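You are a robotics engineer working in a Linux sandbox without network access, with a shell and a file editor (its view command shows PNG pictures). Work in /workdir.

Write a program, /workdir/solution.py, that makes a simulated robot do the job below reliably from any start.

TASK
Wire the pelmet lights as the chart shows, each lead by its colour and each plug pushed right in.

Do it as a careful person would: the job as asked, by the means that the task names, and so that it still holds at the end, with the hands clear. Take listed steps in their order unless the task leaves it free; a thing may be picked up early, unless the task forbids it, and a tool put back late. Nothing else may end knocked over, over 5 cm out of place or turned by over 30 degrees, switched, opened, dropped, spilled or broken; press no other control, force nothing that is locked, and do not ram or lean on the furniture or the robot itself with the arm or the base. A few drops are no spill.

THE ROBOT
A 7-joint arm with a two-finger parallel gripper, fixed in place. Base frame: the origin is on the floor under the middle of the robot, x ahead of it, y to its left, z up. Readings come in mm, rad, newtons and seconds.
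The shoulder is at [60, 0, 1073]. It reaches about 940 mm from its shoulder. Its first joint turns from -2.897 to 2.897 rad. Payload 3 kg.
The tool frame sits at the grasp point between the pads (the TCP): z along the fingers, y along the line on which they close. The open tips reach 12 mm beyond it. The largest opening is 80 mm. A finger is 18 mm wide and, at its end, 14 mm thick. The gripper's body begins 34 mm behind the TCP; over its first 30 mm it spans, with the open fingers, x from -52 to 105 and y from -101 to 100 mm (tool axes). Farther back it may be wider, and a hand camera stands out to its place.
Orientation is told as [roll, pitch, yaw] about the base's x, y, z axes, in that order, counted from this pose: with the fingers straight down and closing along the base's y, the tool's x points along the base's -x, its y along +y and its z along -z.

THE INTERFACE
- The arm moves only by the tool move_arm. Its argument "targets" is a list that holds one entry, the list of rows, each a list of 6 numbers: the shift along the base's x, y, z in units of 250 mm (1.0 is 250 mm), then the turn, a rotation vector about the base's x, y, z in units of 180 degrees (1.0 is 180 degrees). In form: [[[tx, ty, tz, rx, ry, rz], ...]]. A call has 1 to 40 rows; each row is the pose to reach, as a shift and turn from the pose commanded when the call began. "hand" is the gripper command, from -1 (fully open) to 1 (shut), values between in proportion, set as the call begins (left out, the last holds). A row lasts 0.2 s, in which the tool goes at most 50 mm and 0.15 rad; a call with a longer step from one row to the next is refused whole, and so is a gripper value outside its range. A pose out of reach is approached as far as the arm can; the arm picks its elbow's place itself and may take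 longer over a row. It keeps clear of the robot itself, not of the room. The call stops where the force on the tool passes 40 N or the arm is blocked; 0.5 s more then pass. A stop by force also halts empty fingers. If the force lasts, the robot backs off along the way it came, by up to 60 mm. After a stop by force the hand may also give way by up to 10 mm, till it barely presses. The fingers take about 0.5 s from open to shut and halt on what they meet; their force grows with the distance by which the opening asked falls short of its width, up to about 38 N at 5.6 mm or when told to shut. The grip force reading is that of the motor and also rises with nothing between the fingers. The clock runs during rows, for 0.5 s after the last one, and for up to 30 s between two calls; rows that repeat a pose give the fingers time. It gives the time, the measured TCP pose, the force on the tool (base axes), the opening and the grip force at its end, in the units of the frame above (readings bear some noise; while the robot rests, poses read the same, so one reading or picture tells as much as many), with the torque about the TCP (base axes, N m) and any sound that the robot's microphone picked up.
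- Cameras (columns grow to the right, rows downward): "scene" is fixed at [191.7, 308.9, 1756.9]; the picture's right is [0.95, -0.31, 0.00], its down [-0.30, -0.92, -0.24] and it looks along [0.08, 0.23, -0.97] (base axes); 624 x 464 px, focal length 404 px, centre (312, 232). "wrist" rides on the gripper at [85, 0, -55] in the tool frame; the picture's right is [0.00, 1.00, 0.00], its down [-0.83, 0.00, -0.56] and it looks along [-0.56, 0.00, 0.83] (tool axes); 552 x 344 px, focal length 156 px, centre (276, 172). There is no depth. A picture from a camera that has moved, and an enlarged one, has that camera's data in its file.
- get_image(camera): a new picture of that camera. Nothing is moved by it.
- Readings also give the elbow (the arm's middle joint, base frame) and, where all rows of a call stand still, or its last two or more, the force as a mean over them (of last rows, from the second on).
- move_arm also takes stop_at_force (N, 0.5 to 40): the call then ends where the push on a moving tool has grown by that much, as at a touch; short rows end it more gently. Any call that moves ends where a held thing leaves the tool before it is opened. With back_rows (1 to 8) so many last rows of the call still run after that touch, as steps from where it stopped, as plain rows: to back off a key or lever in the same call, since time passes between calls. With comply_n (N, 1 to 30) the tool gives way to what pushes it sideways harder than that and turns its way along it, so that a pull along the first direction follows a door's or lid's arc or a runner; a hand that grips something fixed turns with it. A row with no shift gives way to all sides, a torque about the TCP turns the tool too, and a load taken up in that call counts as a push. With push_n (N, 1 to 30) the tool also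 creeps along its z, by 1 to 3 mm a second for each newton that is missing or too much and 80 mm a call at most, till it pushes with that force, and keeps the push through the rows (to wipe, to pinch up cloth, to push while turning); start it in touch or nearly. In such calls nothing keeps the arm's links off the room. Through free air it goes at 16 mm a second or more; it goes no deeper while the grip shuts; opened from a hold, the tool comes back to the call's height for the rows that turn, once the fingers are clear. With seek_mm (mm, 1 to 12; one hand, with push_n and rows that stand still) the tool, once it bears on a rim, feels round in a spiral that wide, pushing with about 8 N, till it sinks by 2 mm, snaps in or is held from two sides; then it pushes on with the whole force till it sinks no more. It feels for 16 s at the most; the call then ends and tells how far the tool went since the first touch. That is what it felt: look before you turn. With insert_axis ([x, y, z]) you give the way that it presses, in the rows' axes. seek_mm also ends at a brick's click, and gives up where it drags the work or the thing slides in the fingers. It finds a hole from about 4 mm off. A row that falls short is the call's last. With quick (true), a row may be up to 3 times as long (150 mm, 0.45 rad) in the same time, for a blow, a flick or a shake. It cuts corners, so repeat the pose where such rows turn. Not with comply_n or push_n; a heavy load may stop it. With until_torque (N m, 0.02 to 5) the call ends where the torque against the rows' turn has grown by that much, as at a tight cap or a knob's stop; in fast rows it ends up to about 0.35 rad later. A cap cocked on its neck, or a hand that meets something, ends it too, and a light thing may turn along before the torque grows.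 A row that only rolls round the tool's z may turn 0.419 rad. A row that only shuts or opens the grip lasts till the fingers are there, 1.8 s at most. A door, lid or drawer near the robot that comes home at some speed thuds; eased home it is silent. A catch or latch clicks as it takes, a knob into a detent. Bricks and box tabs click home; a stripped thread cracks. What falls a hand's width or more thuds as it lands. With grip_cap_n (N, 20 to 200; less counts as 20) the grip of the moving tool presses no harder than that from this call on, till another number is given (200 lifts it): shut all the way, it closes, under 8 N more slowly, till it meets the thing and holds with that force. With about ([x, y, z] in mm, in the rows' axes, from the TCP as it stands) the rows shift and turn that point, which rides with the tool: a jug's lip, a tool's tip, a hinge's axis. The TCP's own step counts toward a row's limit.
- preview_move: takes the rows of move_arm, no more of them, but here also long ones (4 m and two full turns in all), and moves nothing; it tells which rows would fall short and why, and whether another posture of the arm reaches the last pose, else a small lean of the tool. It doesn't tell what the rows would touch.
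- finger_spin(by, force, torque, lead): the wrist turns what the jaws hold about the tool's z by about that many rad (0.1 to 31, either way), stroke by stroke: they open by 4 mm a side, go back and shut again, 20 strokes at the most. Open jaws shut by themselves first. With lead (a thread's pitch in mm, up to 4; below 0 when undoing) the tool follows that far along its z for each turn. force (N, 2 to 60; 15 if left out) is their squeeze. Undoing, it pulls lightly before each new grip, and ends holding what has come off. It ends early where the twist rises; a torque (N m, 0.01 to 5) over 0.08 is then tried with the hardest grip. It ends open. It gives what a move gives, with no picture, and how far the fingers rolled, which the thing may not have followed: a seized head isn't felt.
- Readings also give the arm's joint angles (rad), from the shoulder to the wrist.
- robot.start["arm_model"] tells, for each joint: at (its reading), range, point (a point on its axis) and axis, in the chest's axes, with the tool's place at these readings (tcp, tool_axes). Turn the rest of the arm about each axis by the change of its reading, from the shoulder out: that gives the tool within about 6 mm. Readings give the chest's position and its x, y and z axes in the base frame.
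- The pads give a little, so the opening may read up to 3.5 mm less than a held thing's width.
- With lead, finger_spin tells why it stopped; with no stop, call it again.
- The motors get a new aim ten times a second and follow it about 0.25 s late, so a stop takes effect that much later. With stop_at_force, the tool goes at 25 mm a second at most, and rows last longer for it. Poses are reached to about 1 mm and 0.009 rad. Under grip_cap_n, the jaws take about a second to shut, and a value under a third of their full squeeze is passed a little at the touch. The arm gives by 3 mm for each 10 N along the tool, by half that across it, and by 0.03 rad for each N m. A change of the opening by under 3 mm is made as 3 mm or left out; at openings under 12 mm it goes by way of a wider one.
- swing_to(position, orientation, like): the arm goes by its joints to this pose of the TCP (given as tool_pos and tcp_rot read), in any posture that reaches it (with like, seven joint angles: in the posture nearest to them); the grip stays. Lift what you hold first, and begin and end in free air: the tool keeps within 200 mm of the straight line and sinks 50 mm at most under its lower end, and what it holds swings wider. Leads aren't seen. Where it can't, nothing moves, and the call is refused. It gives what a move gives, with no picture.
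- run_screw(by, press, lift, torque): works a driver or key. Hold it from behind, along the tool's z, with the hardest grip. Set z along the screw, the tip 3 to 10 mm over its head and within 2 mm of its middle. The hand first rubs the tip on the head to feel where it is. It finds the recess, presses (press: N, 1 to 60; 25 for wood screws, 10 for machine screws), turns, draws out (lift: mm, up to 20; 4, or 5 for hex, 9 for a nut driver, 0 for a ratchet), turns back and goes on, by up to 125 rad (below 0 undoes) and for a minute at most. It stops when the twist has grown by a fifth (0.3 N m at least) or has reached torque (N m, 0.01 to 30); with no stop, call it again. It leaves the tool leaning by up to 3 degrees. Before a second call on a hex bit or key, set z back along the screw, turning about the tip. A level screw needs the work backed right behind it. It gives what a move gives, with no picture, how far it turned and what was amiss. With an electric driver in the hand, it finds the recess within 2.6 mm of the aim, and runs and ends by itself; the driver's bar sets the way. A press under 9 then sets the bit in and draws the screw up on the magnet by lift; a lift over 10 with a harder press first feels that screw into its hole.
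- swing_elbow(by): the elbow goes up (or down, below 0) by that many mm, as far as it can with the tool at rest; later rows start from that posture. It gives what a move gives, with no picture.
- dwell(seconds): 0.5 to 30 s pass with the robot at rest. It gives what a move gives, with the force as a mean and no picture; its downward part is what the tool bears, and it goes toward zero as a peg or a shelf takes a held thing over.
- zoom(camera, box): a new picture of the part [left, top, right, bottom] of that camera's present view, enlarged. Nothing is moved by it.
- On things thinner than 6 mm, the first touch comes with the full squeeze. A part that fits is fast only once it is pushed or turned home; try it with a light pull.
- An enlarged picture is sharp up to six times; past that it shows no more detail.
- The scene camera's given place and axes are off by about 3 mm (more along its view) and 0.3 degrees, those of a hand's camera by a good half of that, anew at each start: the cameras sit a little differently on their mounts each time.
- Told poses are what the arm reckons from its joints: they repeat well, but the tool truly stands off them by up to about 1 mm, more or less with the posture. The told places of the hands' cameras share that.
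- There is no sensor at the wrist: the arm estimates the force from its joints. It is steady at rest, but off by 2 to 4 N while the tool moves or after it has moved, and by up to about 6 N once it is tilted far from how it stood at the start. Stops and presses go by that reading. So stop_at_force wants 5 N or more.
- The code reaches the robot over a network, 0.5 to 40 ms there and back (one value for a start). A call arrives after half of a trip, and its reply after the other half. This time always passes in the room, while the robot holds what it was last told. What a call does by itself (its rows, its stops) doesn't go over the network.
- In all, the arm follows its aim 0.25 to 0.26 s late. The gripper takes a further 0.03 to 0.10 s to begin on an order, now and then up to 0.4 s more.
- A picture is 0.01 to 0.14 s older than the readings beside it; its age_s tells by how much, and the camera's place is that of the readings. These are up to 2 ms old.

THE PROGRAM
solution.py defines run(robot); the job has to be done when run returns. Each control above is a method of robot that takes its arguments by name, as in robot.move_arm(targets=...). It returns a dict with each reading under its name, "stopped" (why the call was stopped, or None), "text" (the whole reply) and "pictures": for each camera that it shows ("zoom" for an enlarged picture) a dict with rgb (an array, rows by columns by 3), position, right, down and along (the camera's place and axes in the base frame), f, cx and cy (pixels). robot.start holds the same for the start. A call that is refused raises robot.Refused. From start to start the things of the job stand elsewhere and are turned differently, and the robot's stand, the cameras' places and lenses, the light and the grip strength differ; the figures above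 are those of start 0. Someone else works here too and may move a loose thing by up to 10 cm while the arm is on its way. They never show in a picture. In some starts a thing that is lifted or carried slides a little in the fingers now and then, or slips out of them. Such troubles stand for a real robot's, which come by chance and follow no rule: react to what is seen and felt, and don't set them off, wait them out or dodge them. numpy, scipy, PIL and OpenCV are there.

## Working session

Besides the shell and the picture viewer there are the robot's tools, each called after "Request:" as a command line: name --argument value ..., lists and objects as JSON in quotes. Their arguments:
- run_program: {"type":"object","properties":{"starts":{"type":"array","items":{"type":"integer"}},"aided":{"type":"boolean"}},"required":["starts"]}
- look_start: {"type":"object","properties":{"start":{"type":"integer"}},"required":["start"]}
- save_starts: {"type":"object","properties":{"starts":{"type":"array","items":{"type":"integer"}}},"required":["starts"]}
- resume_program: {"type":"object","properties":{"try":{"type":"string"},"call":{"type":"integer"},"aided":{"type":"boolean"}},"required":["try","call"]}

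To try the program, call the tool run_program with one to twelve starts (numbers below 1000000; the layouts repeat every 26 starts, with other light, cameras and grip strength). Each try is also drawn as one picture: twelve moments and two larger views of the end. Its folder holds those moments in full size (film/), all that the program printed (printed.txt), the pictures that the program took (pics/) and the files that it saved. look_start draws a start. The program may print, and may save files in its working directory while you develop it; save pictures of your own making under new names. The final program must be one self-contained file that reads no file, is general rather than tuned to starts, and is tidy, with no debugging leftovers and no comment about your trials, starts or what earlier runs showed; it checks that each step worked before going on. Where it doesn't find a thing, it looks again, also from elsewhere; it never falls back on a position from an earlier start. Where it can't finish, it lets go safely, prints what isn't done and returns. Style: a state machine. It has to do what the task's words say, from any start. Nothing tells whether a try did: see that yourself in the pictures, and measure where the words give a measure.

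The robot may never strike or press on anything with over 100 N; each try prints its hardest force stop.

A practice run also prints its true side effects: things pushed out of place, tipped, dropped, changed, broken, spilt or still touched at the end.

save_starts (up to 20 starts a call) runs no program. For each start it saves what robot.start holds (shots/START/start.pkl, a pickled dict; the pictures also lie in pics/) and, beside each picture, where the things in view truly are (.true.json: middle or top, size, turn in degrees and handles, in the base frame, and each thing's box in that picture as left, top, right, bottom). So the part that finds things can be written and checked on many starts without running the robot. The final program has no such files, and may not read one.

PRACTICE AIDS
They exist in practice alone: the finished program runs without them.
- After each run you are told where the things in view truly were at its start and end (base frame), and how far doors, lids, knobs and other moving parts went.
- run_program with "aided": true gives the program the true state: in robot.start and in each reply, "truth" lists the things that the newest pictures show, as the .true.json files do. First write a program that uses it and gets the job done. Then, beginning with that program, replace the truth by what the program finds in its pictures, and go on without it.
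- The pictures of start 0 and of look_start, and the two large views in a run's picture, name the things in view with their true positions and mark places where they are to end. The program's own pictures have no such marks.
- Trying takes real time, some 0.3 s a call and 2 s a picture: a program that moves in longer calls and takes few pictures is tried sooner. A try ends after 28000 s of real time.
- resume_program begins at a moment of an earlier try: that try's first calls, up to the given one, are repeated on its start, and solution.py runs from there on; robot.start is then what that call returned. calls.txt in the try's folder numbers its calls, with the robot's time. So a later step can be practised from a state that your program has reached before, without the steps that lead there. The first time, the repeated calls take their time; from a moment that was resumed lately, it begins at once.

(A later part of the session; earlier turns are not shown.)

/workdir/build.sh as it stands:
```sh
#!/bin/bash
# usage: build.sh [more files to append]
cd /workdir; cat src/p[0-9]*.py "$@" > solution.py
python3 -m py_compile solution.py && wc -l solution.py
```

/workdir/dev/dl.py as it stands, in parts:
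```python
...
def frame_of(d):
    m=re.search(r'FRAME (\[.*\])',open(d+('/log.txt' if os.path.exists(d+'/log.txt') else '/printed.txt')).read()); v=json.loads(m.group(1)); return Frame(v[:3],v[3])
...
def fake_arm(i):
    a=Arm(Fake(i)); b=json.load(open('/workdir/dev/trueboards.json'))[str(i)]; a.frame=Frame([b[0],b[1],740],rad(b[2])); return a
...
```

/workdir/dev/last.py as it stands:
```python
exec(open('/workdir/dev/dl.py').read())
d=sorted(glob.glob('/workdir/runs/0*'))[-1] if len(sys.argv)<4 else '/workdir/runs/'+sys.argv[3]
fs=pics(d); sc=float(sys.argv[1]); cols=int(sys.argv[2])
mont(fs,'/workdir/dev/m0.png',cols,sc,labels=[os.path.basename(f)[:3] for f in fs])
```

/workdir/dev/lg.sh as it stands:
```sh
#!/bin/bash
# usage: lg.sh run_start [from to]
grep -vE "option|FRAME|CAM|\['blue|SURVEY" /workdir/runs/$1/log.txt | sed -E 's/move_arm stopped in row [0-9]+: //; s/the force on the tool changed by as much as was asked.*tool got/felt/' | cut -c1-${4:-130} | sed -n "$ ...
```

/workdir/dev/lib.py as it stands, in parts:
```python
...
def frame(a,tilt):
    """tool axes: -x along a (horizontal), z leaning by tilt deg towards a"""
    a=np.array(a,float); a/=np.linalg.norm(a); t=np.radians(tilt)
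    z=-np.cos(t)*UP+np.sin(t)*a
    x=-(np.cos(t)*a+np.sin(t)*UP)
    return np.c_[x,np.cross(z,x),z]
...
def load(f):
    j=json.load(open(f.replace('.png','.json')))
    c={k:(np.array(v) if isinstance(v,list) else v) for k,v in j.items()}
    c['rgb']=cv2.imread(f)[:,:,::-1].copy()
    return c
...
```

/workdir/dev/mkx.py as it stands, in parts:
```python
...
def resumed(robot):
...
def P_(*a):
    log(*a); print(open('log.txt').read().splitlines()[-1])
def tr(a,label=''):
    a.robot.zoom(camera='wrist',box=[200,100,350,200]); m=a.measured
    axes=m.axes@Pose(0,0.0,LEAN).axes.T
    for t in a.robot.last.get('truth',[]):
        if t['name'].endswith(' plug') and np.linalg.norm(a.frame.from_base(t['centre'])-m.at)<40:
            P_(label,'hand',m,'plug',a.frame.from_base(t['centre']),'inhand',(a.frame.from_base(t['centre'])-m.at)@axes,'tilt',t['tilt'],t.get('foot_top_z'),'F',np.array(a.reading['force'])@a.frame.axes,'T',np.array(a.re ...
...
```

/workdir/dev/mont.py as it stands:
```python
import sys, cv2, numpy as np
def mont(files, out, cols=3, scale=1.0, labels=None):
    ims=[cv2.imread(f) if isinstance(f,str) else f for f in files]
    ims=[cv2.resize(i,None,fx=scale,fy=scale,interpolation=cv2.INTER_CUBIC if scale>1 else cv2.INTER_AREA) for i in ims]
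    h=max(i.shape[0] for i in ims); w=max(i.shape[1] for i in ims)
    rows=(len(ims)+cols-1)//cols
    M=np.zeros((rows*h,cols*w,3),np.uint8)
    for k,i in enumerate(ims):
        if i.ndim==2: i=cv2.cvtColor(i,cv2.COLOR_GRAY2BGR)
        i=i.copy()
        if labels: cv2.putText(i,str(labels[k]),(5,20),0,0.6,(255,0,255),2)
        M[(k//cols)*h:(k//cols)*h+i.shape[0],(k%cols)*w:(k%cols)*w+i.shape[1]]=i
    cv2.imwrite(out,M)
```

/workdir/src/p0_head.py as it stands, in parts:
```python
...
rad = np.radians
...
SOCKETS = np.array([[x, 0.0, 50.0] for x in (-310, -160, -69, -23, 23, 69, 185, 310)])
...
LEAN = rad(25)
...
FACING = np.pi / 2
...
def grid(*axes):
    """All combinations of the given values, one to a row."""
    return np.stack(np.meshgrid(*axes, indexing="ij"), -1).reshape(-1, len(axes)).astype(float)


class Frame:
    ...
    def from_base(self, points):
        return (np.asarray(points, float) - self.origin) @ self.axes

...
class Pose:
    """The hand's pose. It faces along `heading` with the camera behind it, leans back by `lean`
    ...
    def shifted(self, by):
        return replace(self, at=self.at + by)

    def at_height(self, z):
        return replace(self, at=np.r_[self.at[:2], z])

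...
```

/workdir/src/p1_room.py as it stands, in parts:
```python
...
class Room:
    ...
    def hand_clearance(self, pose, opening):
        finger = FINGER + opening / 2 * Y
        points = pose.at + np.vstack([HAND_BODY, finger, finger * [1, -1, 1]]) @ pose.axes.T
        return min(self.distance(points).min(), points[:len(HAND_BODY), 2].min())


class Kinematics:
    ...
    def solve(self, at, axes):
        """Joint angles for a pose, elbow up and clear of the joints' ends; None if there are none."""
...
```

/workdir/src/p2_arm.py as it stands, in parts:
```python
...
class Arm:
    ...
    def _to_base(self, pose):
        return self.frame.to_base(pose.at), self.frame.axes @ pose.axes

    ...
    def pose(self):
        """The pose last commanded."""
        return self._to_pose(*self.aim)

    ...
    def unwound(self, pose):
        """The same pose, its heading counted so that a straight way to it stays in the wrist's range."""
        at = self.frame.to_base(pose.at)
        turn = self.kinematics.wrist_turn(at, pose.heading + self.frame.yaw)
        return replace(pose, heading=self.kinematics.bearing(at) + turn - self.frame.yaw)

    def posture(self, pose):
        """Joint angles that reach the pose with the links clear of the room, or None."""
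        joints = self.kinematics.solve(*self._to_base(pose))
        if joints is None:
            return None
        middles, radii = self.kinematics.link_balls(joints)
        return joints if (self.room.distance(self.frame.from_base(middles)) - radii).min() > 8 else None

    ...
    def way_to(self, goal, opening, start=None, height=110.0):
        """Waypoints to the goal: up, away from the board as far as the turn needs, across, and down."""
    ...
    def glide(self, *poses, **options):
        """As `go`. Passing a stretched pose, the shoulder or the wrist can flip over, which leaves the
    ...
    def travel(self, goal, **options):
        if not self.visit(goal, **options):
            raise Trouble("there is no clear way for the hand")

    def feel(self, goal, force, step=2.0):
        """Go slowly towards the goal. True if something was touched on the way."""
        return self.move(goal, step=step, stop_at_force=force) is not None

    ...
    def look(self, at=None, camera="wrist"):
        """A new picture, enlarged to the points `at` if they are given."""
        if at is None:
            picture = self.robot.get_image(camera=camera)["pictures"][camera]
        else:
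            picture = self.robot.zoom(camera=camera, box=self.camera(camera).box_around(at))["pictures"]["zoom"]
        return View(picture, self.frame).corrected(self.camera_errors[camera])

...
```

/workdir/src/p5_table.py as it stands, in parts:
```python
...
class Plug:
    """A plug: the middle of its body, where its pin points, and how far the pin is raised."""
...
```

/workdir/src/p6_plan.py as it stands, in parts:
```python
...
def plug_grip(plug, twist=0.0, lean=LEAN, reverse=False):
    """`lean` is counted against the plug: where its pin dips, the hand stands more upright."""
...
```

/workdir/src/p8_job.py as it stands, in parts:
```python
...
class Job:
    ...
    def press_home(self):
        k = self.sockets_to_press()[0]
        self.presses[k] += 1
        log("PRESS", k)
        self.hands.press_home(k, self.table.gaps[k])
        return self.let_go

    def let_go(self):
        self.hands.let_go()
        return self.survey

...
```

```bash
cd /workdir; for s in 3 15 1 5; do echo == $s; grep -cE "SURVEY" runs/022_start$s/log.txt; grep -E "TROUBLE|SHAKE|PRESS|nothing|pressed|heard: [^s]" runs/022_start$s/log.txt | cut -c1-110; grep gaps runs/022_start$s/log.txt | tail -1 | sed 's/np.float64//g'; done
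```

```text
== 3
19
[47] pressed 22 True [-0.1, 10.2, -0.1] 24.12
[61] TROUBLE the black plug is not where it was seen
[77] TROUBLE the black plug is not where it was seen
[137] pressed 22 True [-0.4, 13.3, -0.7] 23.61
[172] pressed 22 True [0.2, 9.1, 0.1] 26.06
[185] TROUBLE the blue plug is not where it was seen
[217] pressed 22 False [-0.2, -2.4, -0.4] 25.10
[224] pressed 22 True [-0.2, 4.4, 0.4] 25.21
[298] TROUBLE the red plug lies out of reach
[395] pressed 22 True [-0.0, 10.8, -0.4] 24.69
[426] pressed 22 False [0.0, 6.2, -0.3] 26.18
[427] pressed 34 True [-0.2, 10.0, -0.3] 25.73
[462] pressed 22 True [0.0, 7.1, 0.2] 24.41
[514] pressed 22 True [-0.1, 9.3, -0.3] 24.06
[523] gaps {0: (0.0), 1: (0.0), 2: (0.25), 3: (0.0), 4: (0.25), 5: (0.0), 6: (0.0), 7: (0.0)}
== 15
16
[46] pressed 22 True [0.2, 9.6, -0.0] 20.68
[81] TROUBLE the black plug is not where it was seen
[110] pressed 22 False [0.1, 8.3, -0.3] 22.00
[111] pressed 34 True [0.1, 10.8, -0.5] 22.00
[231] pressed 22 True [-0.2, 7.3, 0.1] 26.81
[259] pressed 22 True [0.2, 8.7, -0.1] 25.61
[294] pressed 22 True [-0.3, 11.6, -0.3] 21.43
[306] TROUBLE the yellow plug is not where it was seen
[335] pressed 22 False [0.1, 4.1, -0.1] 21.72
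[336] pressed 34 True [0.3, 7.1, 0.1] 21.26
[398] pressed 22 True [0.1, 10.4, -0.6] 26.18
[425] pressed 22 True [0.0, 9.6, -0.4] 26.01
[434] gaps {0: (0.0), 1: (0.0), 2: (0.0), 3: (0.0), 4: (0.0), 5: (0.0), 6: (0.0), 7: (0.0)}
== 1
19
[46] pressed 22 True [0.0, 8.5, -0.0] 21.37
[73] pressed 22 True [-0.0, 10.3, -0.6] 22.00
[108] pressed 22 True [0.2, 2.9, -0.3] 22.00
[160] pressed 22 True [0.2, 9.3, -0.3] 22.00
[195] pressed 22 True [0.2, 9.2, -0.2] 24.81
[232] TROUBLE the blue plug is not where it was seen
[262] pressed 22 True [0.2, 5.8, -0.2] 25.73
[317] TROUBLE the arm fell short
[365] pressed 22 True [0.1, 8.6, -0.4] 22.92
[400] TROUBLE the red plug lies out of reach
[413] TROUBLE the red plug lies out of reach
[445]    <  ['heard: thud'] [-0.9, 0.2, 2.5]
[446] SHAKE
[475] pressed 22 True [-0.1, 8.8, -0.8] 22.52
[484] gaps {0: (0.0), 1: (0.0), 2: (0.0), 3: (0.0), 4: (0.0), 5: (0.0), 6: (0.0), 7: (0.5)}
== 5
17
[48] pressed 22 True [0.1, 11.7, -0.7] 24.58
[122] pressed 22 True [0.1, 7.1, 0.4] 25.78
[215] pressed 22 True [-0.2, 12.0, -0.5] 24.12
[267] pressed 22 True [0.2, 7.9, -0.4] 24.58
[310] TROUBLE the red plug lies out of reach
[375] pressed 22 True [0.1, 9.2, -0.6] 25.27
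[403] pressed 22 True [0.4, 10.7, -0.4] 23.38
[437] pressed 22 False [0.2, 10.5, -0.2] 23.09
[438] pressed 34 True [0.2, 14.4, -0.4] 23.09
[466] pressed 22 False [-0.3, 8.1, -0.2] 28.48
[467] pressed 34 True [-0.1, 11.8, -0.5] 28.48
[476] gaps {0: (0.0), 1: (0.0), 2: (0.0), 3: (0.0), 4: (0.0), 5: (0.0), 6: (0.0), 7: (0.0)}
```

View /workdir/runs/022_start1/film.png

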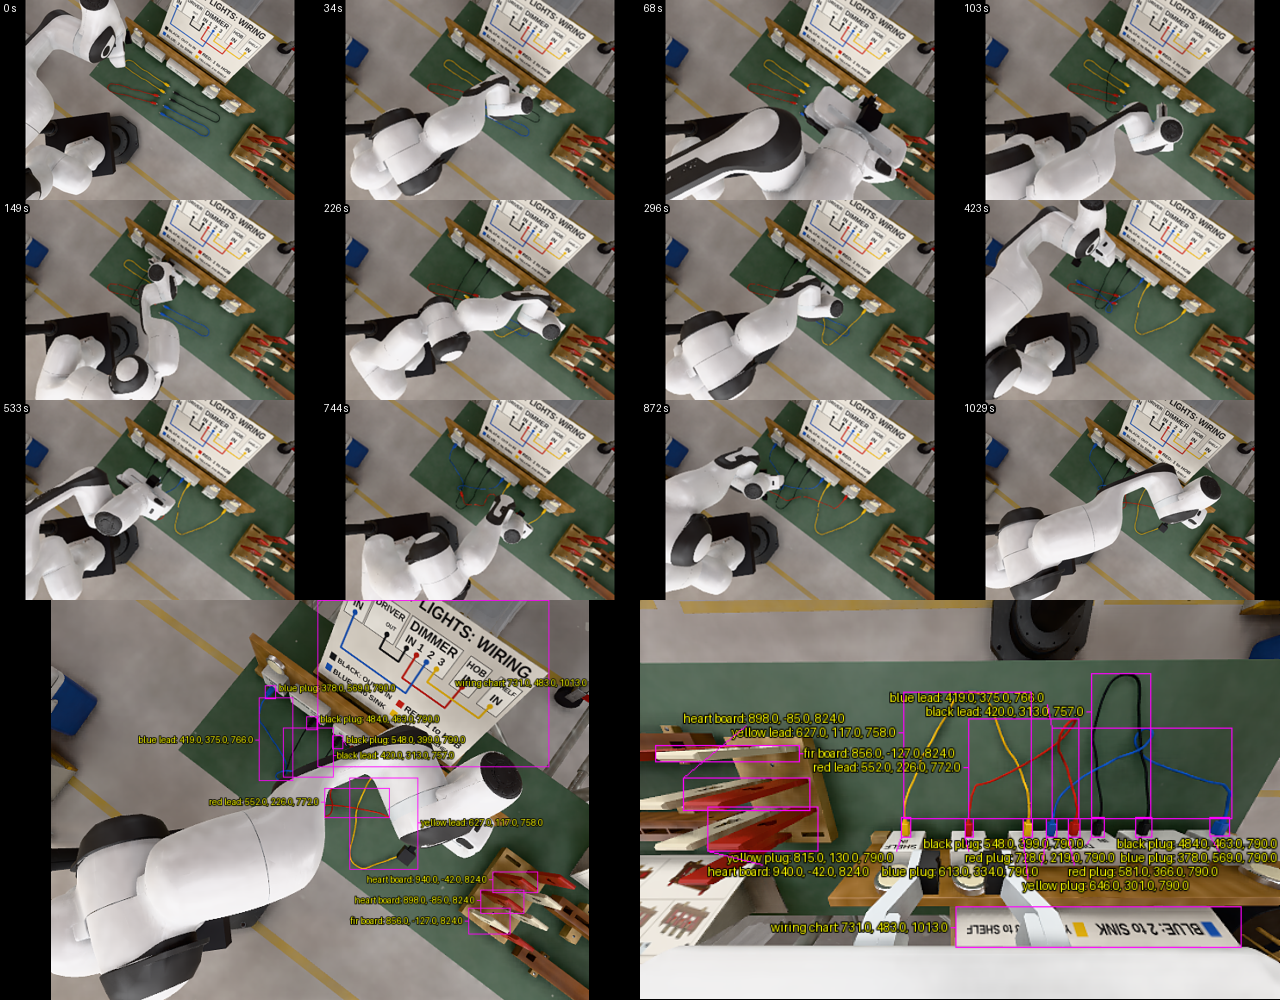

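```bash
cd /workdir && dev/lg.sh 022_start1 1 200 150 | awk -F'[][]' '$2>74 && $2<170' | grep -v "strays\|SWING" | sed 's/np.float64//g'; python3 - <<'EOF'
import json
j=json.load(open('/workdir/shots/1/pics/000_scene.true.json')) if __import__('os').path.exists('/workdir/shots/1/pics/000_scene.true.json') else None
print(str(j)[:900])
EOF
```

```text
[83] gaps {0: None, 1: (0.0), 2: (0.0), 3: None, 4: None, 5: None, 6: None, 7: None}
[83] spot [-180.0, -200.0, 7.0] 0.86
[83] PLAN yellow (-33.3,-128.5,13.6 h34 l25 r0) slack 0.00 twist 33.00 False to 7
[86] hover yellow(-29.1,-125.3,7.0 h2 p1.8) 0.93 2.02
[86]    lies [-29.7, -125.7, 5.3] tilt 90
[86] flat yellow(-29.1,-125.3,7.0 h3 p0.0) 0.93
[88] hover yellow(-30.1,-126.0,8.0 h4 p0.0) 0.93 0.48
[88]    lies [-29.7, -125.7, 5.3] tilt 90
[88] flat yellow(-28.8,-125.1,7.0 h3 p0.0) 0.93
[91] shut 13.20 0.85
[106]    truth [10.4, 0.1, -9.4] tilt 97
[106] held (5.0,-0.4,-6.0 h0 p2.6) tip [29.0, -0.4, -4.9] hole [-0.0, 0.0, 0.2]
[108]    < stopped in row 13: the force on the tool changed by as much as was ask ['heard: snap'] [-0.2, -0.2, 2.0]
[108] pressed 22 True [0.2, 2.9, -0.3] 22.00
[118] gaps {0: None, 1: (0.25), 2: (0.0), 3: None, 4: None, 5: None, 6: None, 7: (0.25)}
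[118] spot [20.0, -150.0, 7.0] 180.00 hang 90.00 shift False
[118] PLAN yellow (7.8,-204.3,12.0 h177 l0 r0) slack 90.00 twist 0.00 False to None
[124] cable off by [-0.0, -0.0, 16.1] 1
[127] shut 2.60 -0.36
[141] gaps {0: None, 1: (0.0), 2: (0.0), 3: None, 4: None, 5: None, 6: None, 7: (0.75)}
[141] PLAN yellow (28.5,-145.4,13.6 h-180 l25 r0) slack 0.00 twist 0.00 False to 5
[144] hover yellow(23.8,-144.6,7.0 h-178 p4.7) 0.94 2.06
[144]    lies [22.7, -145.5, 5.3] tilt 90
[146] hover yellow(24.0,-144.6,7.5 h-177 p-0.7) 0.90 0.00
[146]    lies [22.7, -145.5, 5.3] tilt 90
[146] flat yellow(23.1,-144.6,7.0 h-177 p0.0) 0.90
[149] shut 13.50 -0.05
[158]    truth [5.1, 0.7, -8.1] tilt 94
[158] held (5.0,-0.4,-6.3 h0 p2.6) tip [29.0, -0.4, -5.2] hole [0.2, 0.0, 0.4]
[160]    < stopped in row 18: the force on the tool changed by as much as was ask ['heard: snap'] [0.5, 0.1, 0.5]
[160] pressed 22 True [0.2, 9.3, -0.3] 22.00
[169] gaps {0: None, 1: (0.0), 2: (0.0), 3: None, 4: None, 5: (0.0), 6: None, 7: (0.5)}
[169] spot [-340.0, -185.0, 7.0] 0.66
[169] PLAN blue (56.7,-230.5,13.6 h-170 l25 r0) slack 0.00 twist 0.00 False to 4
{'time_s': 0.0, 'things': [{'name': 'black lead', 'centre': [691.0, 159.0, 743.0], 'corners': [[799.0, 103.0, 742.0], [593.0, 256.0, 747.0], [566.0, 218.0, 747.0], [781.0, 75.0, 742.0]], 'top_z': 747.0, 'box': [350, 221, 451, 284]}, {'name': 'black plug', 'centre': [548.0, 230.0, 747.0], 'size': [14.0, 14.0, 48.0], 'yaw': -98.0, 'tilt': 90, 'foot_top_z': [740.0, 754.0], 'box': [333, 228, 350, 239]}, {'name': 'black plug', 'centre': [575.0, 268.0, 747.0], 'size': [14.0, 14.0, 48.0], 'yaw': 57.0, 'tilt': 90, 'foot_top_z': [740.0, 754.0], 'box': [341, 212, 359, 222]}, {'name': 'red lead', 'centre': [304.0, 315.0, 743.0], 'corners': [[438.0, 282.0, 747.0], [200.0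, 377.0, 742.0], [186.0, 348.0, 742.0], [419.0, 240.0, 747.0]], 'top_z': 747.0, 'box': [190, 194, 294, 237]}, {'name': 'red plug', 'centre': [439.0, 231.0, 747.0], 'size': [14.0, 14.0, 48.0], 'yaw': 78.0, 'tilt': 90, 'foot_top_z': [7
```

```bash
cd /workdir && cat > dev/e1.py <<'EOF'
def gapshot(a,k,label):
    a.glide(*a.way_to(Pose(SOCKETS[k]*[1,0,0]+[0,45,215],FACING,rad(-25)),26) or a.way_to(Pose(SOCKETS[k]*[1,0,0]+[0,-30,200],FACING,rad(-20)),26))
    a.look(SOCKETS[k]+grid([-25,25],[-40,10],[0]))
    for t in a.robot.last.get('truth',[]):
        if t['name'].endswith(' plug') and np.linalg.norm(a.frame.from_base(t['centre'])-SOCKETS[k])<40: P_(label,t['centre'],a.frame.from_base(t['centre']),t['tilt'],t['foot_top_z'])
def run(robot):
    job=resumed(robot); a=job.arm; h=job.hands
    tr(a,'after snap')
    a.feel(a.pose.shifted(15*Y),34,1.0); tr(a,'34')
    h.let_go(); gapshot(a,7,'released')
    h.press_home(7,1.5); tr(a,'pressed')
    h.let_go(); gapshot(a,7,'released')
EOF
python3 dev/mkx.py 022_start1 dev/e1.py
```

```text
1680 solution.py
```

Request:
resume_program --try "022_start1" --call 108 --aided true

```text
start 1: the program crashed; ended at 232 s after 6 calls; force stops 0; side effects: none; picture: runs/023_start1/film.png
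truly, at the start (base frame, mm): black lead middle [691.0, 159.0, 743.0]; black plug middle [548.0, 230.0, 747.0], turned -98.0 degrees; black plug middle [575.0, 268.0, 747.0], turned 57.0 degrees; red lead middle [304.0, 315.0, 743.0]; red plug middle [439.0, 231.0, 747.0], turned 78.0 degrees; red plug middle [458.0, 273.0, 747.0], turned -112.0 degrees; blue lead middle [622.0, 88.0, 743.0]; blue plug middle [480.0, 161.0, 747.0], turned -134.0 degrees; blue plug middle [507.0, 198.0, 747.0], turned -120.0 degrees; yellow lead middle [395.0, 414.0, 743.0]; yellow plug middle [498.0, 292.0, 747.0], turned -134.0 degrees; yellow plug middle [528.0, 326.0, 747.0], turned 71.0 degrees; wiring chart middle [731.0, 483.0, 1013.0], turned -45.0 degrees
truly, at the end (base frame, mm): black lead middle [411.0, 318.0, 763.0]; black plug middle [484.0, 463.0, 790.0], turned 43.0 degrees; black plug middle [548.0, 399.0, 790.0], turned 54.0 degrees; red lead middle [303.0, 314.0, 743.0]; red plug middle [458.0, 273.0, 747.0], turned -127.0 degrees; blue lead middle [622.0, 88.0, 743.0]; yellow lead middle [590.0, 103.0, 753.0]; yellow plug middle [816.0, 130.0, 789.0], turned -136.0 degrees; yellow plug middle [405.0, 271.0, 749.0], turned 138.0 degrees; heart board middle [940.0, -42.0, 824.0], turned -45.0 degrees; heart board middle [898.0, -85.0, 824.0], turned -45.0 degrees; fir board middle [856.0, -127.0, 824.0], turned -45.0 degrees; fir board middle [990.0, -92.0, 824.0], turned -45.0 degrees; heart board middle [1032.0, -49.0, 824.0], turned -45.0 degrees; fir board middle [948.0, -134.0, 824.0], turned -45.0 degrees; heart board middle [905.0, -177.0, 824.0], turned -45.0 degrees
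[2] after snap hand (309.9,-26.2,56.3 h90 l23 r0) plug [310.4, -15.9, 47.3] inhand [10.7, -0.5, -8.5] tilt 94 [780.0, 797.0] F [-1.1, 0.6, 0.2] T [-233.1, -318.4, 130.0] False
[4] 34 hand (309.9,-25.0,56.8 h90 l22 r0) plug [309.7, -15.1, 47.3] inhand [10.3, 0.1, -9.0] tilt 94 [780.0, 797.0] F [0.6, -2.6, 2.4] T [-84.7, -169.8, 210.0] False
Traceback (most recent call last):
  File "solution.py", line 1678, in run
    h.let_go(); gapshot(a,7,'released')
                ~~~~~~~^^^^^^^^^^^^^^^^
  File "solution.py", line 1670, in gapshot
    a.glide(*a.way_to(Pose(SOCKETS[k]*[1,0,0]+[0,45,215],FACING,rad(-25)),26) or a.way_to(Pose(SOCKETS[k]*[1,0,0]+[0,-30,200],FACING,rad(-20)),26))
    ~~~~~~~^^^^^^^^^^^^^^^^^^^^^^^^^^^^^^^^^^^^^^^^^^^^^^^^^^^^^^^^^^^^^^^^^^^^^^^^^^^^^^^^^^^^^^^^^^^^^^^^^^^^^^^^^^^^^^^^^^^^^^^^^^^^^^^^^^^^^^^^
TypeError: <run_path>.Arm.glide() argument after * must be an iterable, not NoneType
```

```bash
cd /workdir && python3 dev/last.py 0.9 3
```

```text
(no output)
```

View /workdir/dev/m0.png

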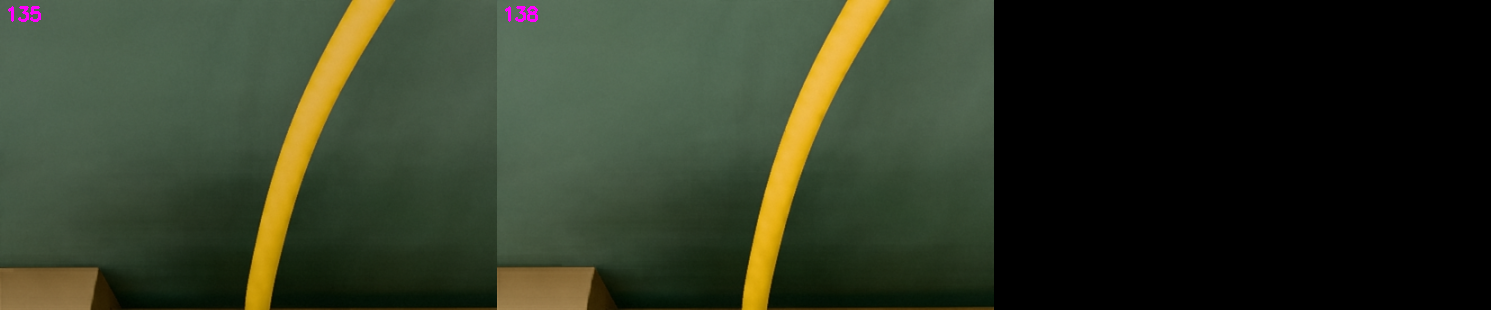

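```bash
cd /workdir && cat > dev/e1.py <<'EOF'
def gapshot(a,k,label):
    a.travel(Pose(SOCKETS[k]*[1,0,0]+[-110,-75,110],FACING-rad(60),rad(10))) if a.way_to(Pose(SOCKETS[k]*[1,0,0]+[-110,-75,110],FACING-rad(60),rad(10)),26) else P_('no side')
    a.look(SOCKETS[k]+grid([-15,15],[-30,5],[0]))
    a.travel(Pose(SOCKETS[k]*[1,0,0]+[0,-60,190],FACING,rad(-15)))
    a.look(SOCKETS[k]+grid([-15,15],[-30,5],[0]))
    for t in a.robot.last.get('truth',[]):
        if t['name'].endswith(' plug') and np.linalg.norm(a.frame.from_base(t['centre'])-SOCKETS[k])<40: P_(label,t['centre'],a.frame.from_base(t['centre']),t['tilt'],t['foot_top_z'])
def run(robot):
    job=resumed(robot); a=job.arm; h=job.hands
    h.let_go(); gapshot(a,7,'released')
    h.press_home(7,1.5); P_(a.reading['force'],a.measured)
    h.let_go(); gapshot(a,7,'released')
    print(open('log.txt').read())
EOF
python3 dev/mkx.py 022_start1 dev/e1.py
```

```text
1681 solution.py
```

Request:
resume_program --try "022_start1" --call 108 --aided true

```text
start 1: the program ran to its end; ended at 247 s after 16 calls; force stops 0; side effects: none; picture: runs/024_start1/film.png
truly, at the start (base frame, mm): black lead middle [691.0, 159.0, 743.0]; black plug middle [548.0, 230.0, 747.0], turned -98.0 degrees; black plug middle [575.0, 268.0, 747.0], turned 57.0 degrees; red lead middle [304.0, 315.0, 743.0]; red plug middle [439.0, 231.0, 747.0], turned 78.0 degrees; red plug middle [458.0, 273.0, 747.0], turned -112.0 degrees; blue lead middle [622.0, 88.0, 743.0]; blue plug middle [480.0, 161.0, 747.0], turned -134.0 degrees; blue plug middle [507.0, 198.0, 747.0], turned -120.0 degrees; yellow lead middle [395.0, 414.0, 743.0]; yellow plug middle [498.0, 292.0, 747.0], turned -134.0 degrees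; yellow plug middle [528.0, 326.0, 747.0], turned 71.0 degrees; wiring chart middle [731.0, 483.0, 1013.0], turned -45.0 degrees
truly, at the end (base frame, mm): black lead middle [411.0, 318.0, 763.0]; black plug middle [484.0, 463.0, 790.0], turned 43.0 degrees; black plug middle [548.0, 399.0, 790.0], turned 54.0 degrees; red lead middle [303.0, 314.0, 743.0]; red plug middle [439.0, 231.0, 747.0], turned 49.0 degrees; red plug middle [458.0, 273.0, 747.0], turned -127.0 degrees; blue lead middle [622.0, 88.0, 743.0]; blue plug middle [480.0, 160.0, 747.0], turned 137.0 degrees; blue plug middle [507.0, 198.0, 747.0], turned -168.0 degrees; yellow lead middle [590.0, 103.0, 754.0]; yellow plug middle [816.0, 130.0, 789.0], turned -129.0 degrees; yellow plug middle [405.0, 271.0, 749.0], turned 138.0 degrees; heart board middle [940.0, -42.0, 824.0], turned -45.0 degrees; heart board middle [898.0, -85.0, 824.0], turned -45.0 degrees; fir board middle [856.0, -127.0, 824.0], turned -45.0 degrees; fir board middle [990.0, -92.0, 824.0], turned -45.0 degrees
[3] no side
[6] released [816.0, 129.0, 789.0] [310.4, -15.9, 47.3] 94 [780.0, 797.0]
[11] [-1.8, -1.8, 4.1] (309.9,-18.8,57.0 h90 l25 r0)
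[13] no side
[16] released [816.0, 130.0, 789.0] [309.7, -15.1, 47.3] 93 [781.0, 797.0]
[3] no side
[6] released [816.0, 129.0, 789.0] [310.4, -15.9, 47.3] 94 [780.0, 797.0]
[9] shut 13.20 0.25
[10] pressed 22 False [-0.1, 10.1, 0.2] 24.81
[11] pressed 34 False [-0.0, 10.1, 0.2] 24.64
[11] [-1.8, -1.8, 4.1] (309.9,-18.8,57.0 h90 l25 r0)
[13] no side
[16] released [816.0, 130.0, 789.0] [309.7, -15.1, 47.3] 93 [781.0, 797.0]
```

```bash
cd /workdir && python3 dev/last.py 1.2 2
```

```text
(no output)
```

View /workdir/dev/m0.png

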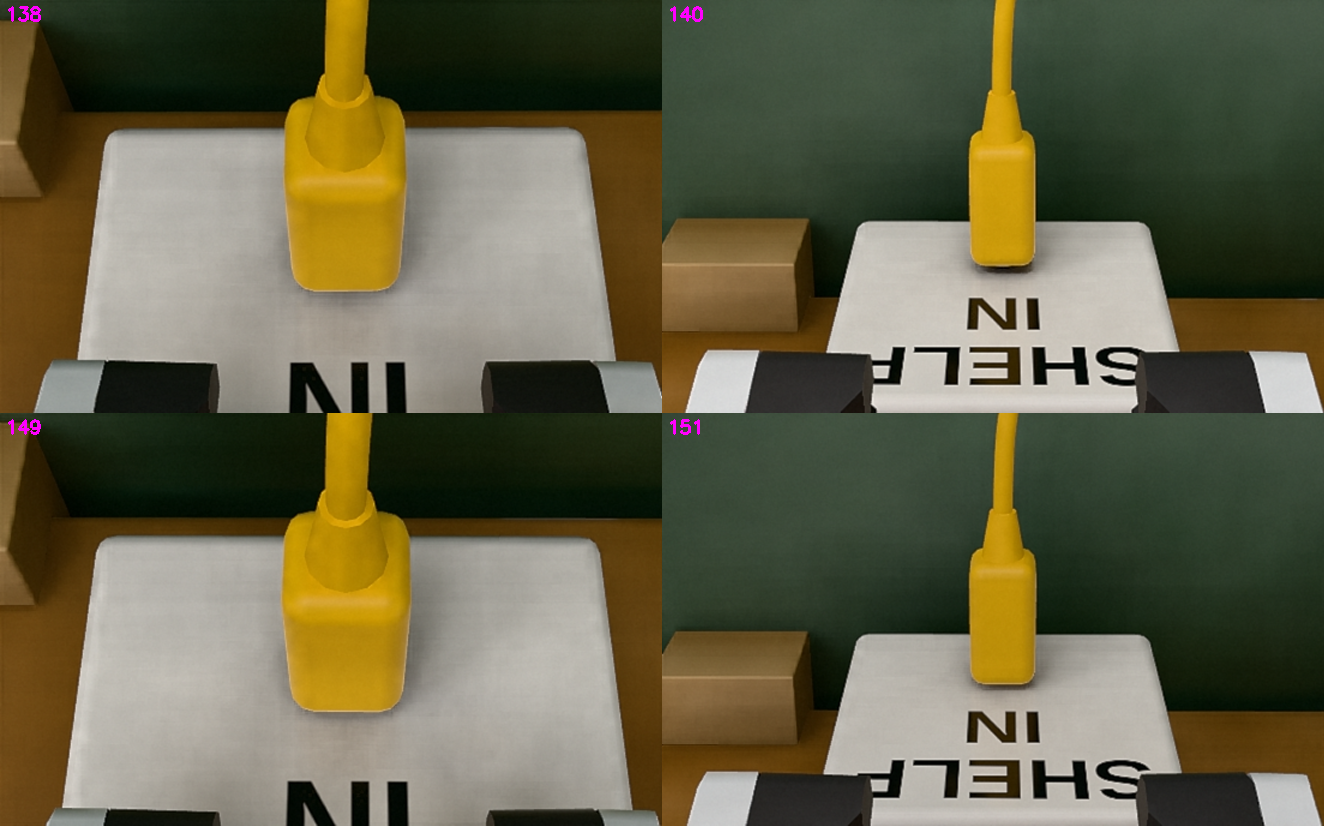

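```bash
cd /workdir && for s in 3 15 1 5; do echo == $s; grep -vE "option|FRAME|CAM|\['blue|SURVEY|gaps|strays|SWING|spot|flat|truth|held|stopped in row" runs/022_start$s/log.txt | grep -B4 -E "TROUBLE|SHAKE" | cut -c1-140 | grep -v "pressed\|shut"; done
```

```text
== 3
[59] hover black(123.9,-260.0,7.0 h-25 p-1.8) 0.93 1.61
[59]    lies [122.0, -259.0, 6.2] tilt 86
[61] hover black(123.9,-259.8,7.6 h-24 p-5.4) 0.81 1.00
[61]    lies [122.0, -259.0, 6.2] tilt 86
[61] TROUBLE the black plug is not where it was seen
--
[75] hover black(123.2,-259.9,7.0 h-25 p-1.0) 0.94 1.84
[75]    lies [122.0, -259.0, 6.2] tilt 86
[77] hover black(123.4,-259.5,7.7 h-22 p-6.0) 0.77 1.00
[77]    lies [122.0, -259.0, 6.2] tilt 86
[77] TROUBLE the black plug is not where it was seen
--
[181] PLAN blue (-25.6,-279.0,13.6 h-11 l25 r0) slack 0.00 twist 0.00 False to 4
[185] hover blue(-30.0,-278.1,15.0 h-14 p-68.5) 0.90 1.45
[185]    lies [-24.0, -278.3, 8.2] tilt 83
[185] TROUBLE the blue plug is not where it was seen
--
[294] PLAN red (221.0,-205.8,13.6 h-34 l25 r0) slack 0.00 twist -33.00 False to 6
[298] hover red(229.6,-213.8,7.0 h9 p-26.3) 0.92 0.48
[298]    lies [221.9, -208.8, 12.2] tilt 59
[298] TROUBLE the red plug lies out of reach
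== 15
[79] hover black(275.2,-142.5,7.0 h-14 p5.0) 0.94 1.81
[79]    lies [274.9, -142.2, 4.8] tilt 90
[81] hover black(277.2,-142.7,6.6 h-14 p-0.0) 0.87 0.86
[81]    lies [274.9, -142.2, 4.8] tilt 90
[81] TROUBLE the black plug is not where it was seen
--
[303] PLAN yellow (25.1,-236.7,13.6 h179 l25 r0) slack 0.00 twist 0.00 False to 5
[306] hover yellow(28.4,-236.4,15.0 h-179 p-60.0) 0.93 1.12
[306]    lies [19.8, -236.5, 7.8] tilt 75
[306] TROUBLE the yellow plug is not where it was seen
== 1
[227] PLAN blue (-337.7,-150.9,13.6 h-174 l25 r0) slack 0.00 twist 0.00 False to 0
[230] hover blue(-348.2,-152.7,7.0 h-171 p-23.0) 0.72 0.00
[230]    lies [-342.2, -151.4, 10.3] tilt 65
[232] hover blue(-359.7,-155.1,-2.8 h-175 p-17.0) 0.22 2.00
[232] TROUBLE the blue plug is not where it was seen
--
[305] hover red(221.3,-172.0,8.8 h28 p-1.2) 0.93 1.27
[305]    lies [222.8, -172.9, 5.3] tilt 90
[317]    < ['joint angles: [2.22, 1.721, -2.634, 2.334, 1.731, 1.676, -0.684]', "out of reach, approached as far as the arm can: row 4 (row 
[317] TROUBLE the arm fell short
--
[397] PLAN red (-226.0,-194.0,13.6 h127 l25 r0) slack 0.00 twist 0.00 False to 3
[400] hover red(-227.5,-193.2,11.0 h120 p2.8) 0.92 2.12
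[400]    lies [-229.7, -191.6, 7.3] tilt 90
[400] TROUBLE the red plug lies out of reach
[410] PLAN red (-225.6,-193.8,13.6 h128 l25 r0) slack 0.00 twist 0.00 False to 3
[413] hover red(-230.2,-189.7,7.0 h118 p10.0) 0.92 2.25
[413]    lies [-229.7, -191.6, 7.3] tilt 90
[413] TROUBLE the red plug lies out of reach
[423] PLAN red (-205.0,-224.6,12.0 h132 l0 r0) slack 42.00 twist 0.00 False to None
[429] cable off by [-0.5, -0.4, 8.9] 1
[445]    <  ['heard: thud'] [-0.9, 0.2, 2.5]
[446] SHAKE
== 5
[306] PLAN red (-61.3,-225.1,13.6 h31 l25 r0) slack 0.00 twist 33.00 False to 6
[310] hover red(-56.7,-223.0,7.0 h-1 p1.8) 0.93 2.47
[310]    lies [-57.2, -221.4, 5.1] tilt 90
[310] TROUBLE the red plug lies out of reach
```

```bash
cd /workdir && cat > dev/t_c.py <<'EOF'
exec(open('/workdir/dev/dl.py').read())
for run,i,start,plug,tw in (('022_start5',5,(-61.3,-225.1,31),Plug('',np.array([-56.7,-223.0,7.0]),rad(-1)),33),('022_start1',1,(-226,-194,127),Plug('',np.array([-227.5,-193.2,11.0]),rad(120),rad(2.8)),0),('022_start3',3,(221,-205.8,-34),Plug('',np.array([229.6,-213.8,7.0]),rad(9),rad(-26)),-33)):
    a=fake_arm(i); a.frame=frame_of('/workdir/runs/'+run)
    p0=Pose(np.array([start[0],start[1],83.6]),rad(start[2]),LEAN); g=plug_grip(plug,rad(tw)).pose
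    print(run,np.round(a.kinematics.limits,2).tolist())
    for p in (p0,p0.at_height(13.6),g.shifted(25*Z),g):
        j=a.kinematics.solve(*a._to_base(p))
        print(np.round(p.at),np.degrees([a.unwound(p).heading,p.lean]).round(),round(a.room.hand_clearance(p,30),1),None if j is None else j.round(2),a.posture(p) is not None)
EOF
python3 dev/t_c.py; sed -n 305,325p runs/022_start1/joints.txt | cut -c1-130;  dev/lg.sh 022_start1 1 300 250 | awk -F'[][]' '$2>300 && $2<322'
```

```text
022_start5 [[-2.86, 2.86], [-1.73, 1.73], [-2.86, 2.86], [0.1, 3.04], [-2.86, 2.86], [-0.58, 3.12], [-3.65, 2.08]]
[ -61. -225.   84.] [31. 25.] 86.5 [ 1.94  0.32 -0.65  2.84  0.42 -0.29  0.38] True
[ -61. -225.   14.] [31. 25.] 16.5 [ 1.64  0.58 -0.39  2.76  0.22 -0.48  0.59] True
[ -61. -226.   39.] [32. 25.] 41.5 [ 1.67  0.48 -0.41  2.8   0.27 -0.43  0.5 ] True
[ -61. -226.   14.] [32. 25.] 16.5 [ 1.61  0.57 -0.37  2.76  0.22 -0.49  0.56] True
022_start1 [[-2.86, 2.86], [-1.73, 1.73], [-2.86, 2.86], [0.1, 3.04], [-2.86, 2.86], [-0.58, 3.12], [-3.65, 2.08]]
[-226. -194.   84.] [127.  25.] 86.5 [ 0.23  0.37  0.61  2.72 -0.22 -0.24 -0.43] True
[-226. -194.   14.] [127.  25.] 16.5 [ 0.47  0.6   0.37  2.64 -0.15 -0.41 -0.53] True
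[-225. -198.   42.] [120.  28.] 40.0 [ 0.57  0.5   0.28  2.71 -0.21 -0.48 -0.31] True
[-225. -198.   17.] [120.  28.] 15.0 None False
022_start3 [[-2.86, 2.86], [-1.73, 1.73], [-2.86, 2.86], [0.1, 3.04], [-2.86, 2.86], [-0.58, 3.12], [-3.65, 2.08]]
[ 221. -206.   84.] [326.  25.] 86.5 [ 0.35  0.29 -0.03  2.37 -0.34  0.86 -3.52] True
[ 221. -206.   14.] [326.  25.] 16.5 [ 0.36  0.48 -0.05  2.34 -0.37  0.71 -3.47] True
[ 228. -213.   40.] [-24.  -1.] 74.9 None False
[ 228. -213.   15.] [-24.  -1.] 49.9 [ 0.34  0.4  -0.06  2.61  0.28  0.13  2.  ] True
305 zoom real 1889 cpu 31 sim None None
306 move_arm real 1891 cpu 31 sim 638.4 [0.976, 0.794, -0.71, 2.171, 0.316, 0.208, 1.009]
307 move_arm real 1893 cpu 31 sim 641.0 [0.941, 0.85, -0.663, 2.149, 0.333, 0.164, 1.018]
308 move_arm real 1898 cpu 31 sim 642.3 [0.941, 0.85, -0.663, 2.149, 0.333, 0.164, 1.018]
309 move_arm real 1975 cpu 31 sim 658.0 [2.878, 0.332, -2.264, 2.595, 1.021, 0.375, -1.026]
311 move_arm real 2008 cpu 31 sim 667.4 [2.251, 1.276, -2.22, 2.461, 1.62, 1.361, -1.169]
313 move_arm real 2045 cpu 31 sim 675.3 [2.204, 1.166, -2.443, 2.222, 1.637, 1.381, -1.075]
315 move_arm real 2052 cpu 31 sim 677.0 [2.192, 1.562, -2.564, 2.325, 1.728, 1.607, -0.84]
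317 move_arm real 2057 cpu 31 sim 678.4 [2.22, 1.721, -2.634, 2.334, 1.731, 1.676, -0.684]
318 move_arm real 2085 cpu 31 sim 686.1 [2.222, 1.454, -2.372, 2.424, 1.745, 1.485, -1.044]
320 move_arm real 2116 cpu 31 sim 692.7 [1.995, 1.271, -2.196, 2.396, 1.735, 1.503, -1.304]
322 move_arm real 2142 cpu 31 sim 699.0 [1.73, 1.199, -1.937, 2.313, 1.731, 1.489, -1.468]
324 move_arm real 2162 cpu 31 sim 705.0 [1.515, 1.253, -1.674, 2.201, 1.731, 1.433, -1.534]
325 swing_to real 2184 cpu 31 sim 709.4 [0.19, 0.117, 0.003, 2.281, 0.665, 0.424, -1.157]
326 move_arm real 2209 cpu 31 sim 715.0 [0.112, 0.403, 0.103, 2.206, 0.876, 0.253, -1.408]
327 move_arm real 2227 cpu 31 sim 719.5 [0.038, 0.67, 0.227, 2.047, 0.963, 0.119, -1.534]
328 move_arm real 2232 cpu 31 sim 721.0 [0.016, 0.714, 0.255, 2.028, 0.977, 0.091, -1.564]
329 move_arm real 2235 cpu 31 sim 722.4 [0.016, 0.714, 0.255, 2.028, 0.977, 0.091, -1.564]
330 move_arm real 2236 cpu 31 sim 723.7 [0.061, 0.614, 0.199, 2.077, 0.93, 0.148, -1.484]
331 move_arm real 2238 cpu 31 sim 725.6 [0.173, 0.325, 0.038, 2.182, 0.709, 0.34, -1.215]
332 swing_to real 2239 cpu 31 sim 727.1 [0.162, -0.152, 0.054, 2.466, 0.756, 0.44, -1.194]
[303] hover red(219.1,-171.8,11.0 h26 p-4.2) 0.93 2.00
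[303]    lies [222.8, -172.9, 5.3] tilt 90
[305] hover red(221.3,-172.0,8.8 h28 p-1.2) 0.93 1.27
[305]    lies [222.8, -172.9, 5.3] tilt 90
[305] flat red(223.9,-172.2,7.0 h29 p0.0) 0.90
[308] shut 13.50 0.15
[309] SWING (-16.6,-160.2,280.0 h90 l31 r0) [2.878, 0.332, -2.264, 2.595, 1.021, 0.375, -1.026] [0.6, -0.2, -0.0, 2.7, 0.5, 0.2, -0.6]
[311] SWING (-16.6,-160.2,459.0 h90 l46 r0) [2.251, 1.276, -2.22, 2.461, 1.62, 1.361, -1.169] [0.6, -0.5, -0.0, 2.6, 0.4, 0.3, -0.6]
[313] SWING (-16.6,-160.2,638.0 h90 l62 r0) [2.204, 1.166, -2.443, 2.222, 1.637, 1.381, -1.075] [0.6, -0.6, -0.1, 2.3, 0.4, 0.4, -0.5]
[315] SWING (-138.3,-187.6,638.0 h90 l62 r0) [2.192, 1.562, -2.564, 2.325, 1.728, 1.607, -0.84] [0.8, -0.8, 0.0, 2.4, -0.0, 0.4, 0.0]
[317]    < ['joint angles: [2.22, 1.721, -2.634, 2.334, 1.731, 1.676, -0.684]', "out of reach, approached as far as the arm can: row 4 (row 4: the arm would meet the robot's body; short by 25.0 mm and 0.0 rad)"]
[317] TROUBLE the arm fell short
[318] SWING (-66.4,-163.1,549.6 h90 l57 r0) [2.222, 1.454, -2.372, 2.424, 1.745, 1.485, -1.044] [0.7, -0.7, -0.0, 2.5, 0.3, 0.3, -0.4]
[320] SWING (53.1,-157.4,466.2 h90 l49 r0) [1.995, 1.271, -2.196, 2.396, 1.735, 1.503, -1.304] [0.5, -0.5, -0.1, 2.5, 0.7, 0.4, -0.9]
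```

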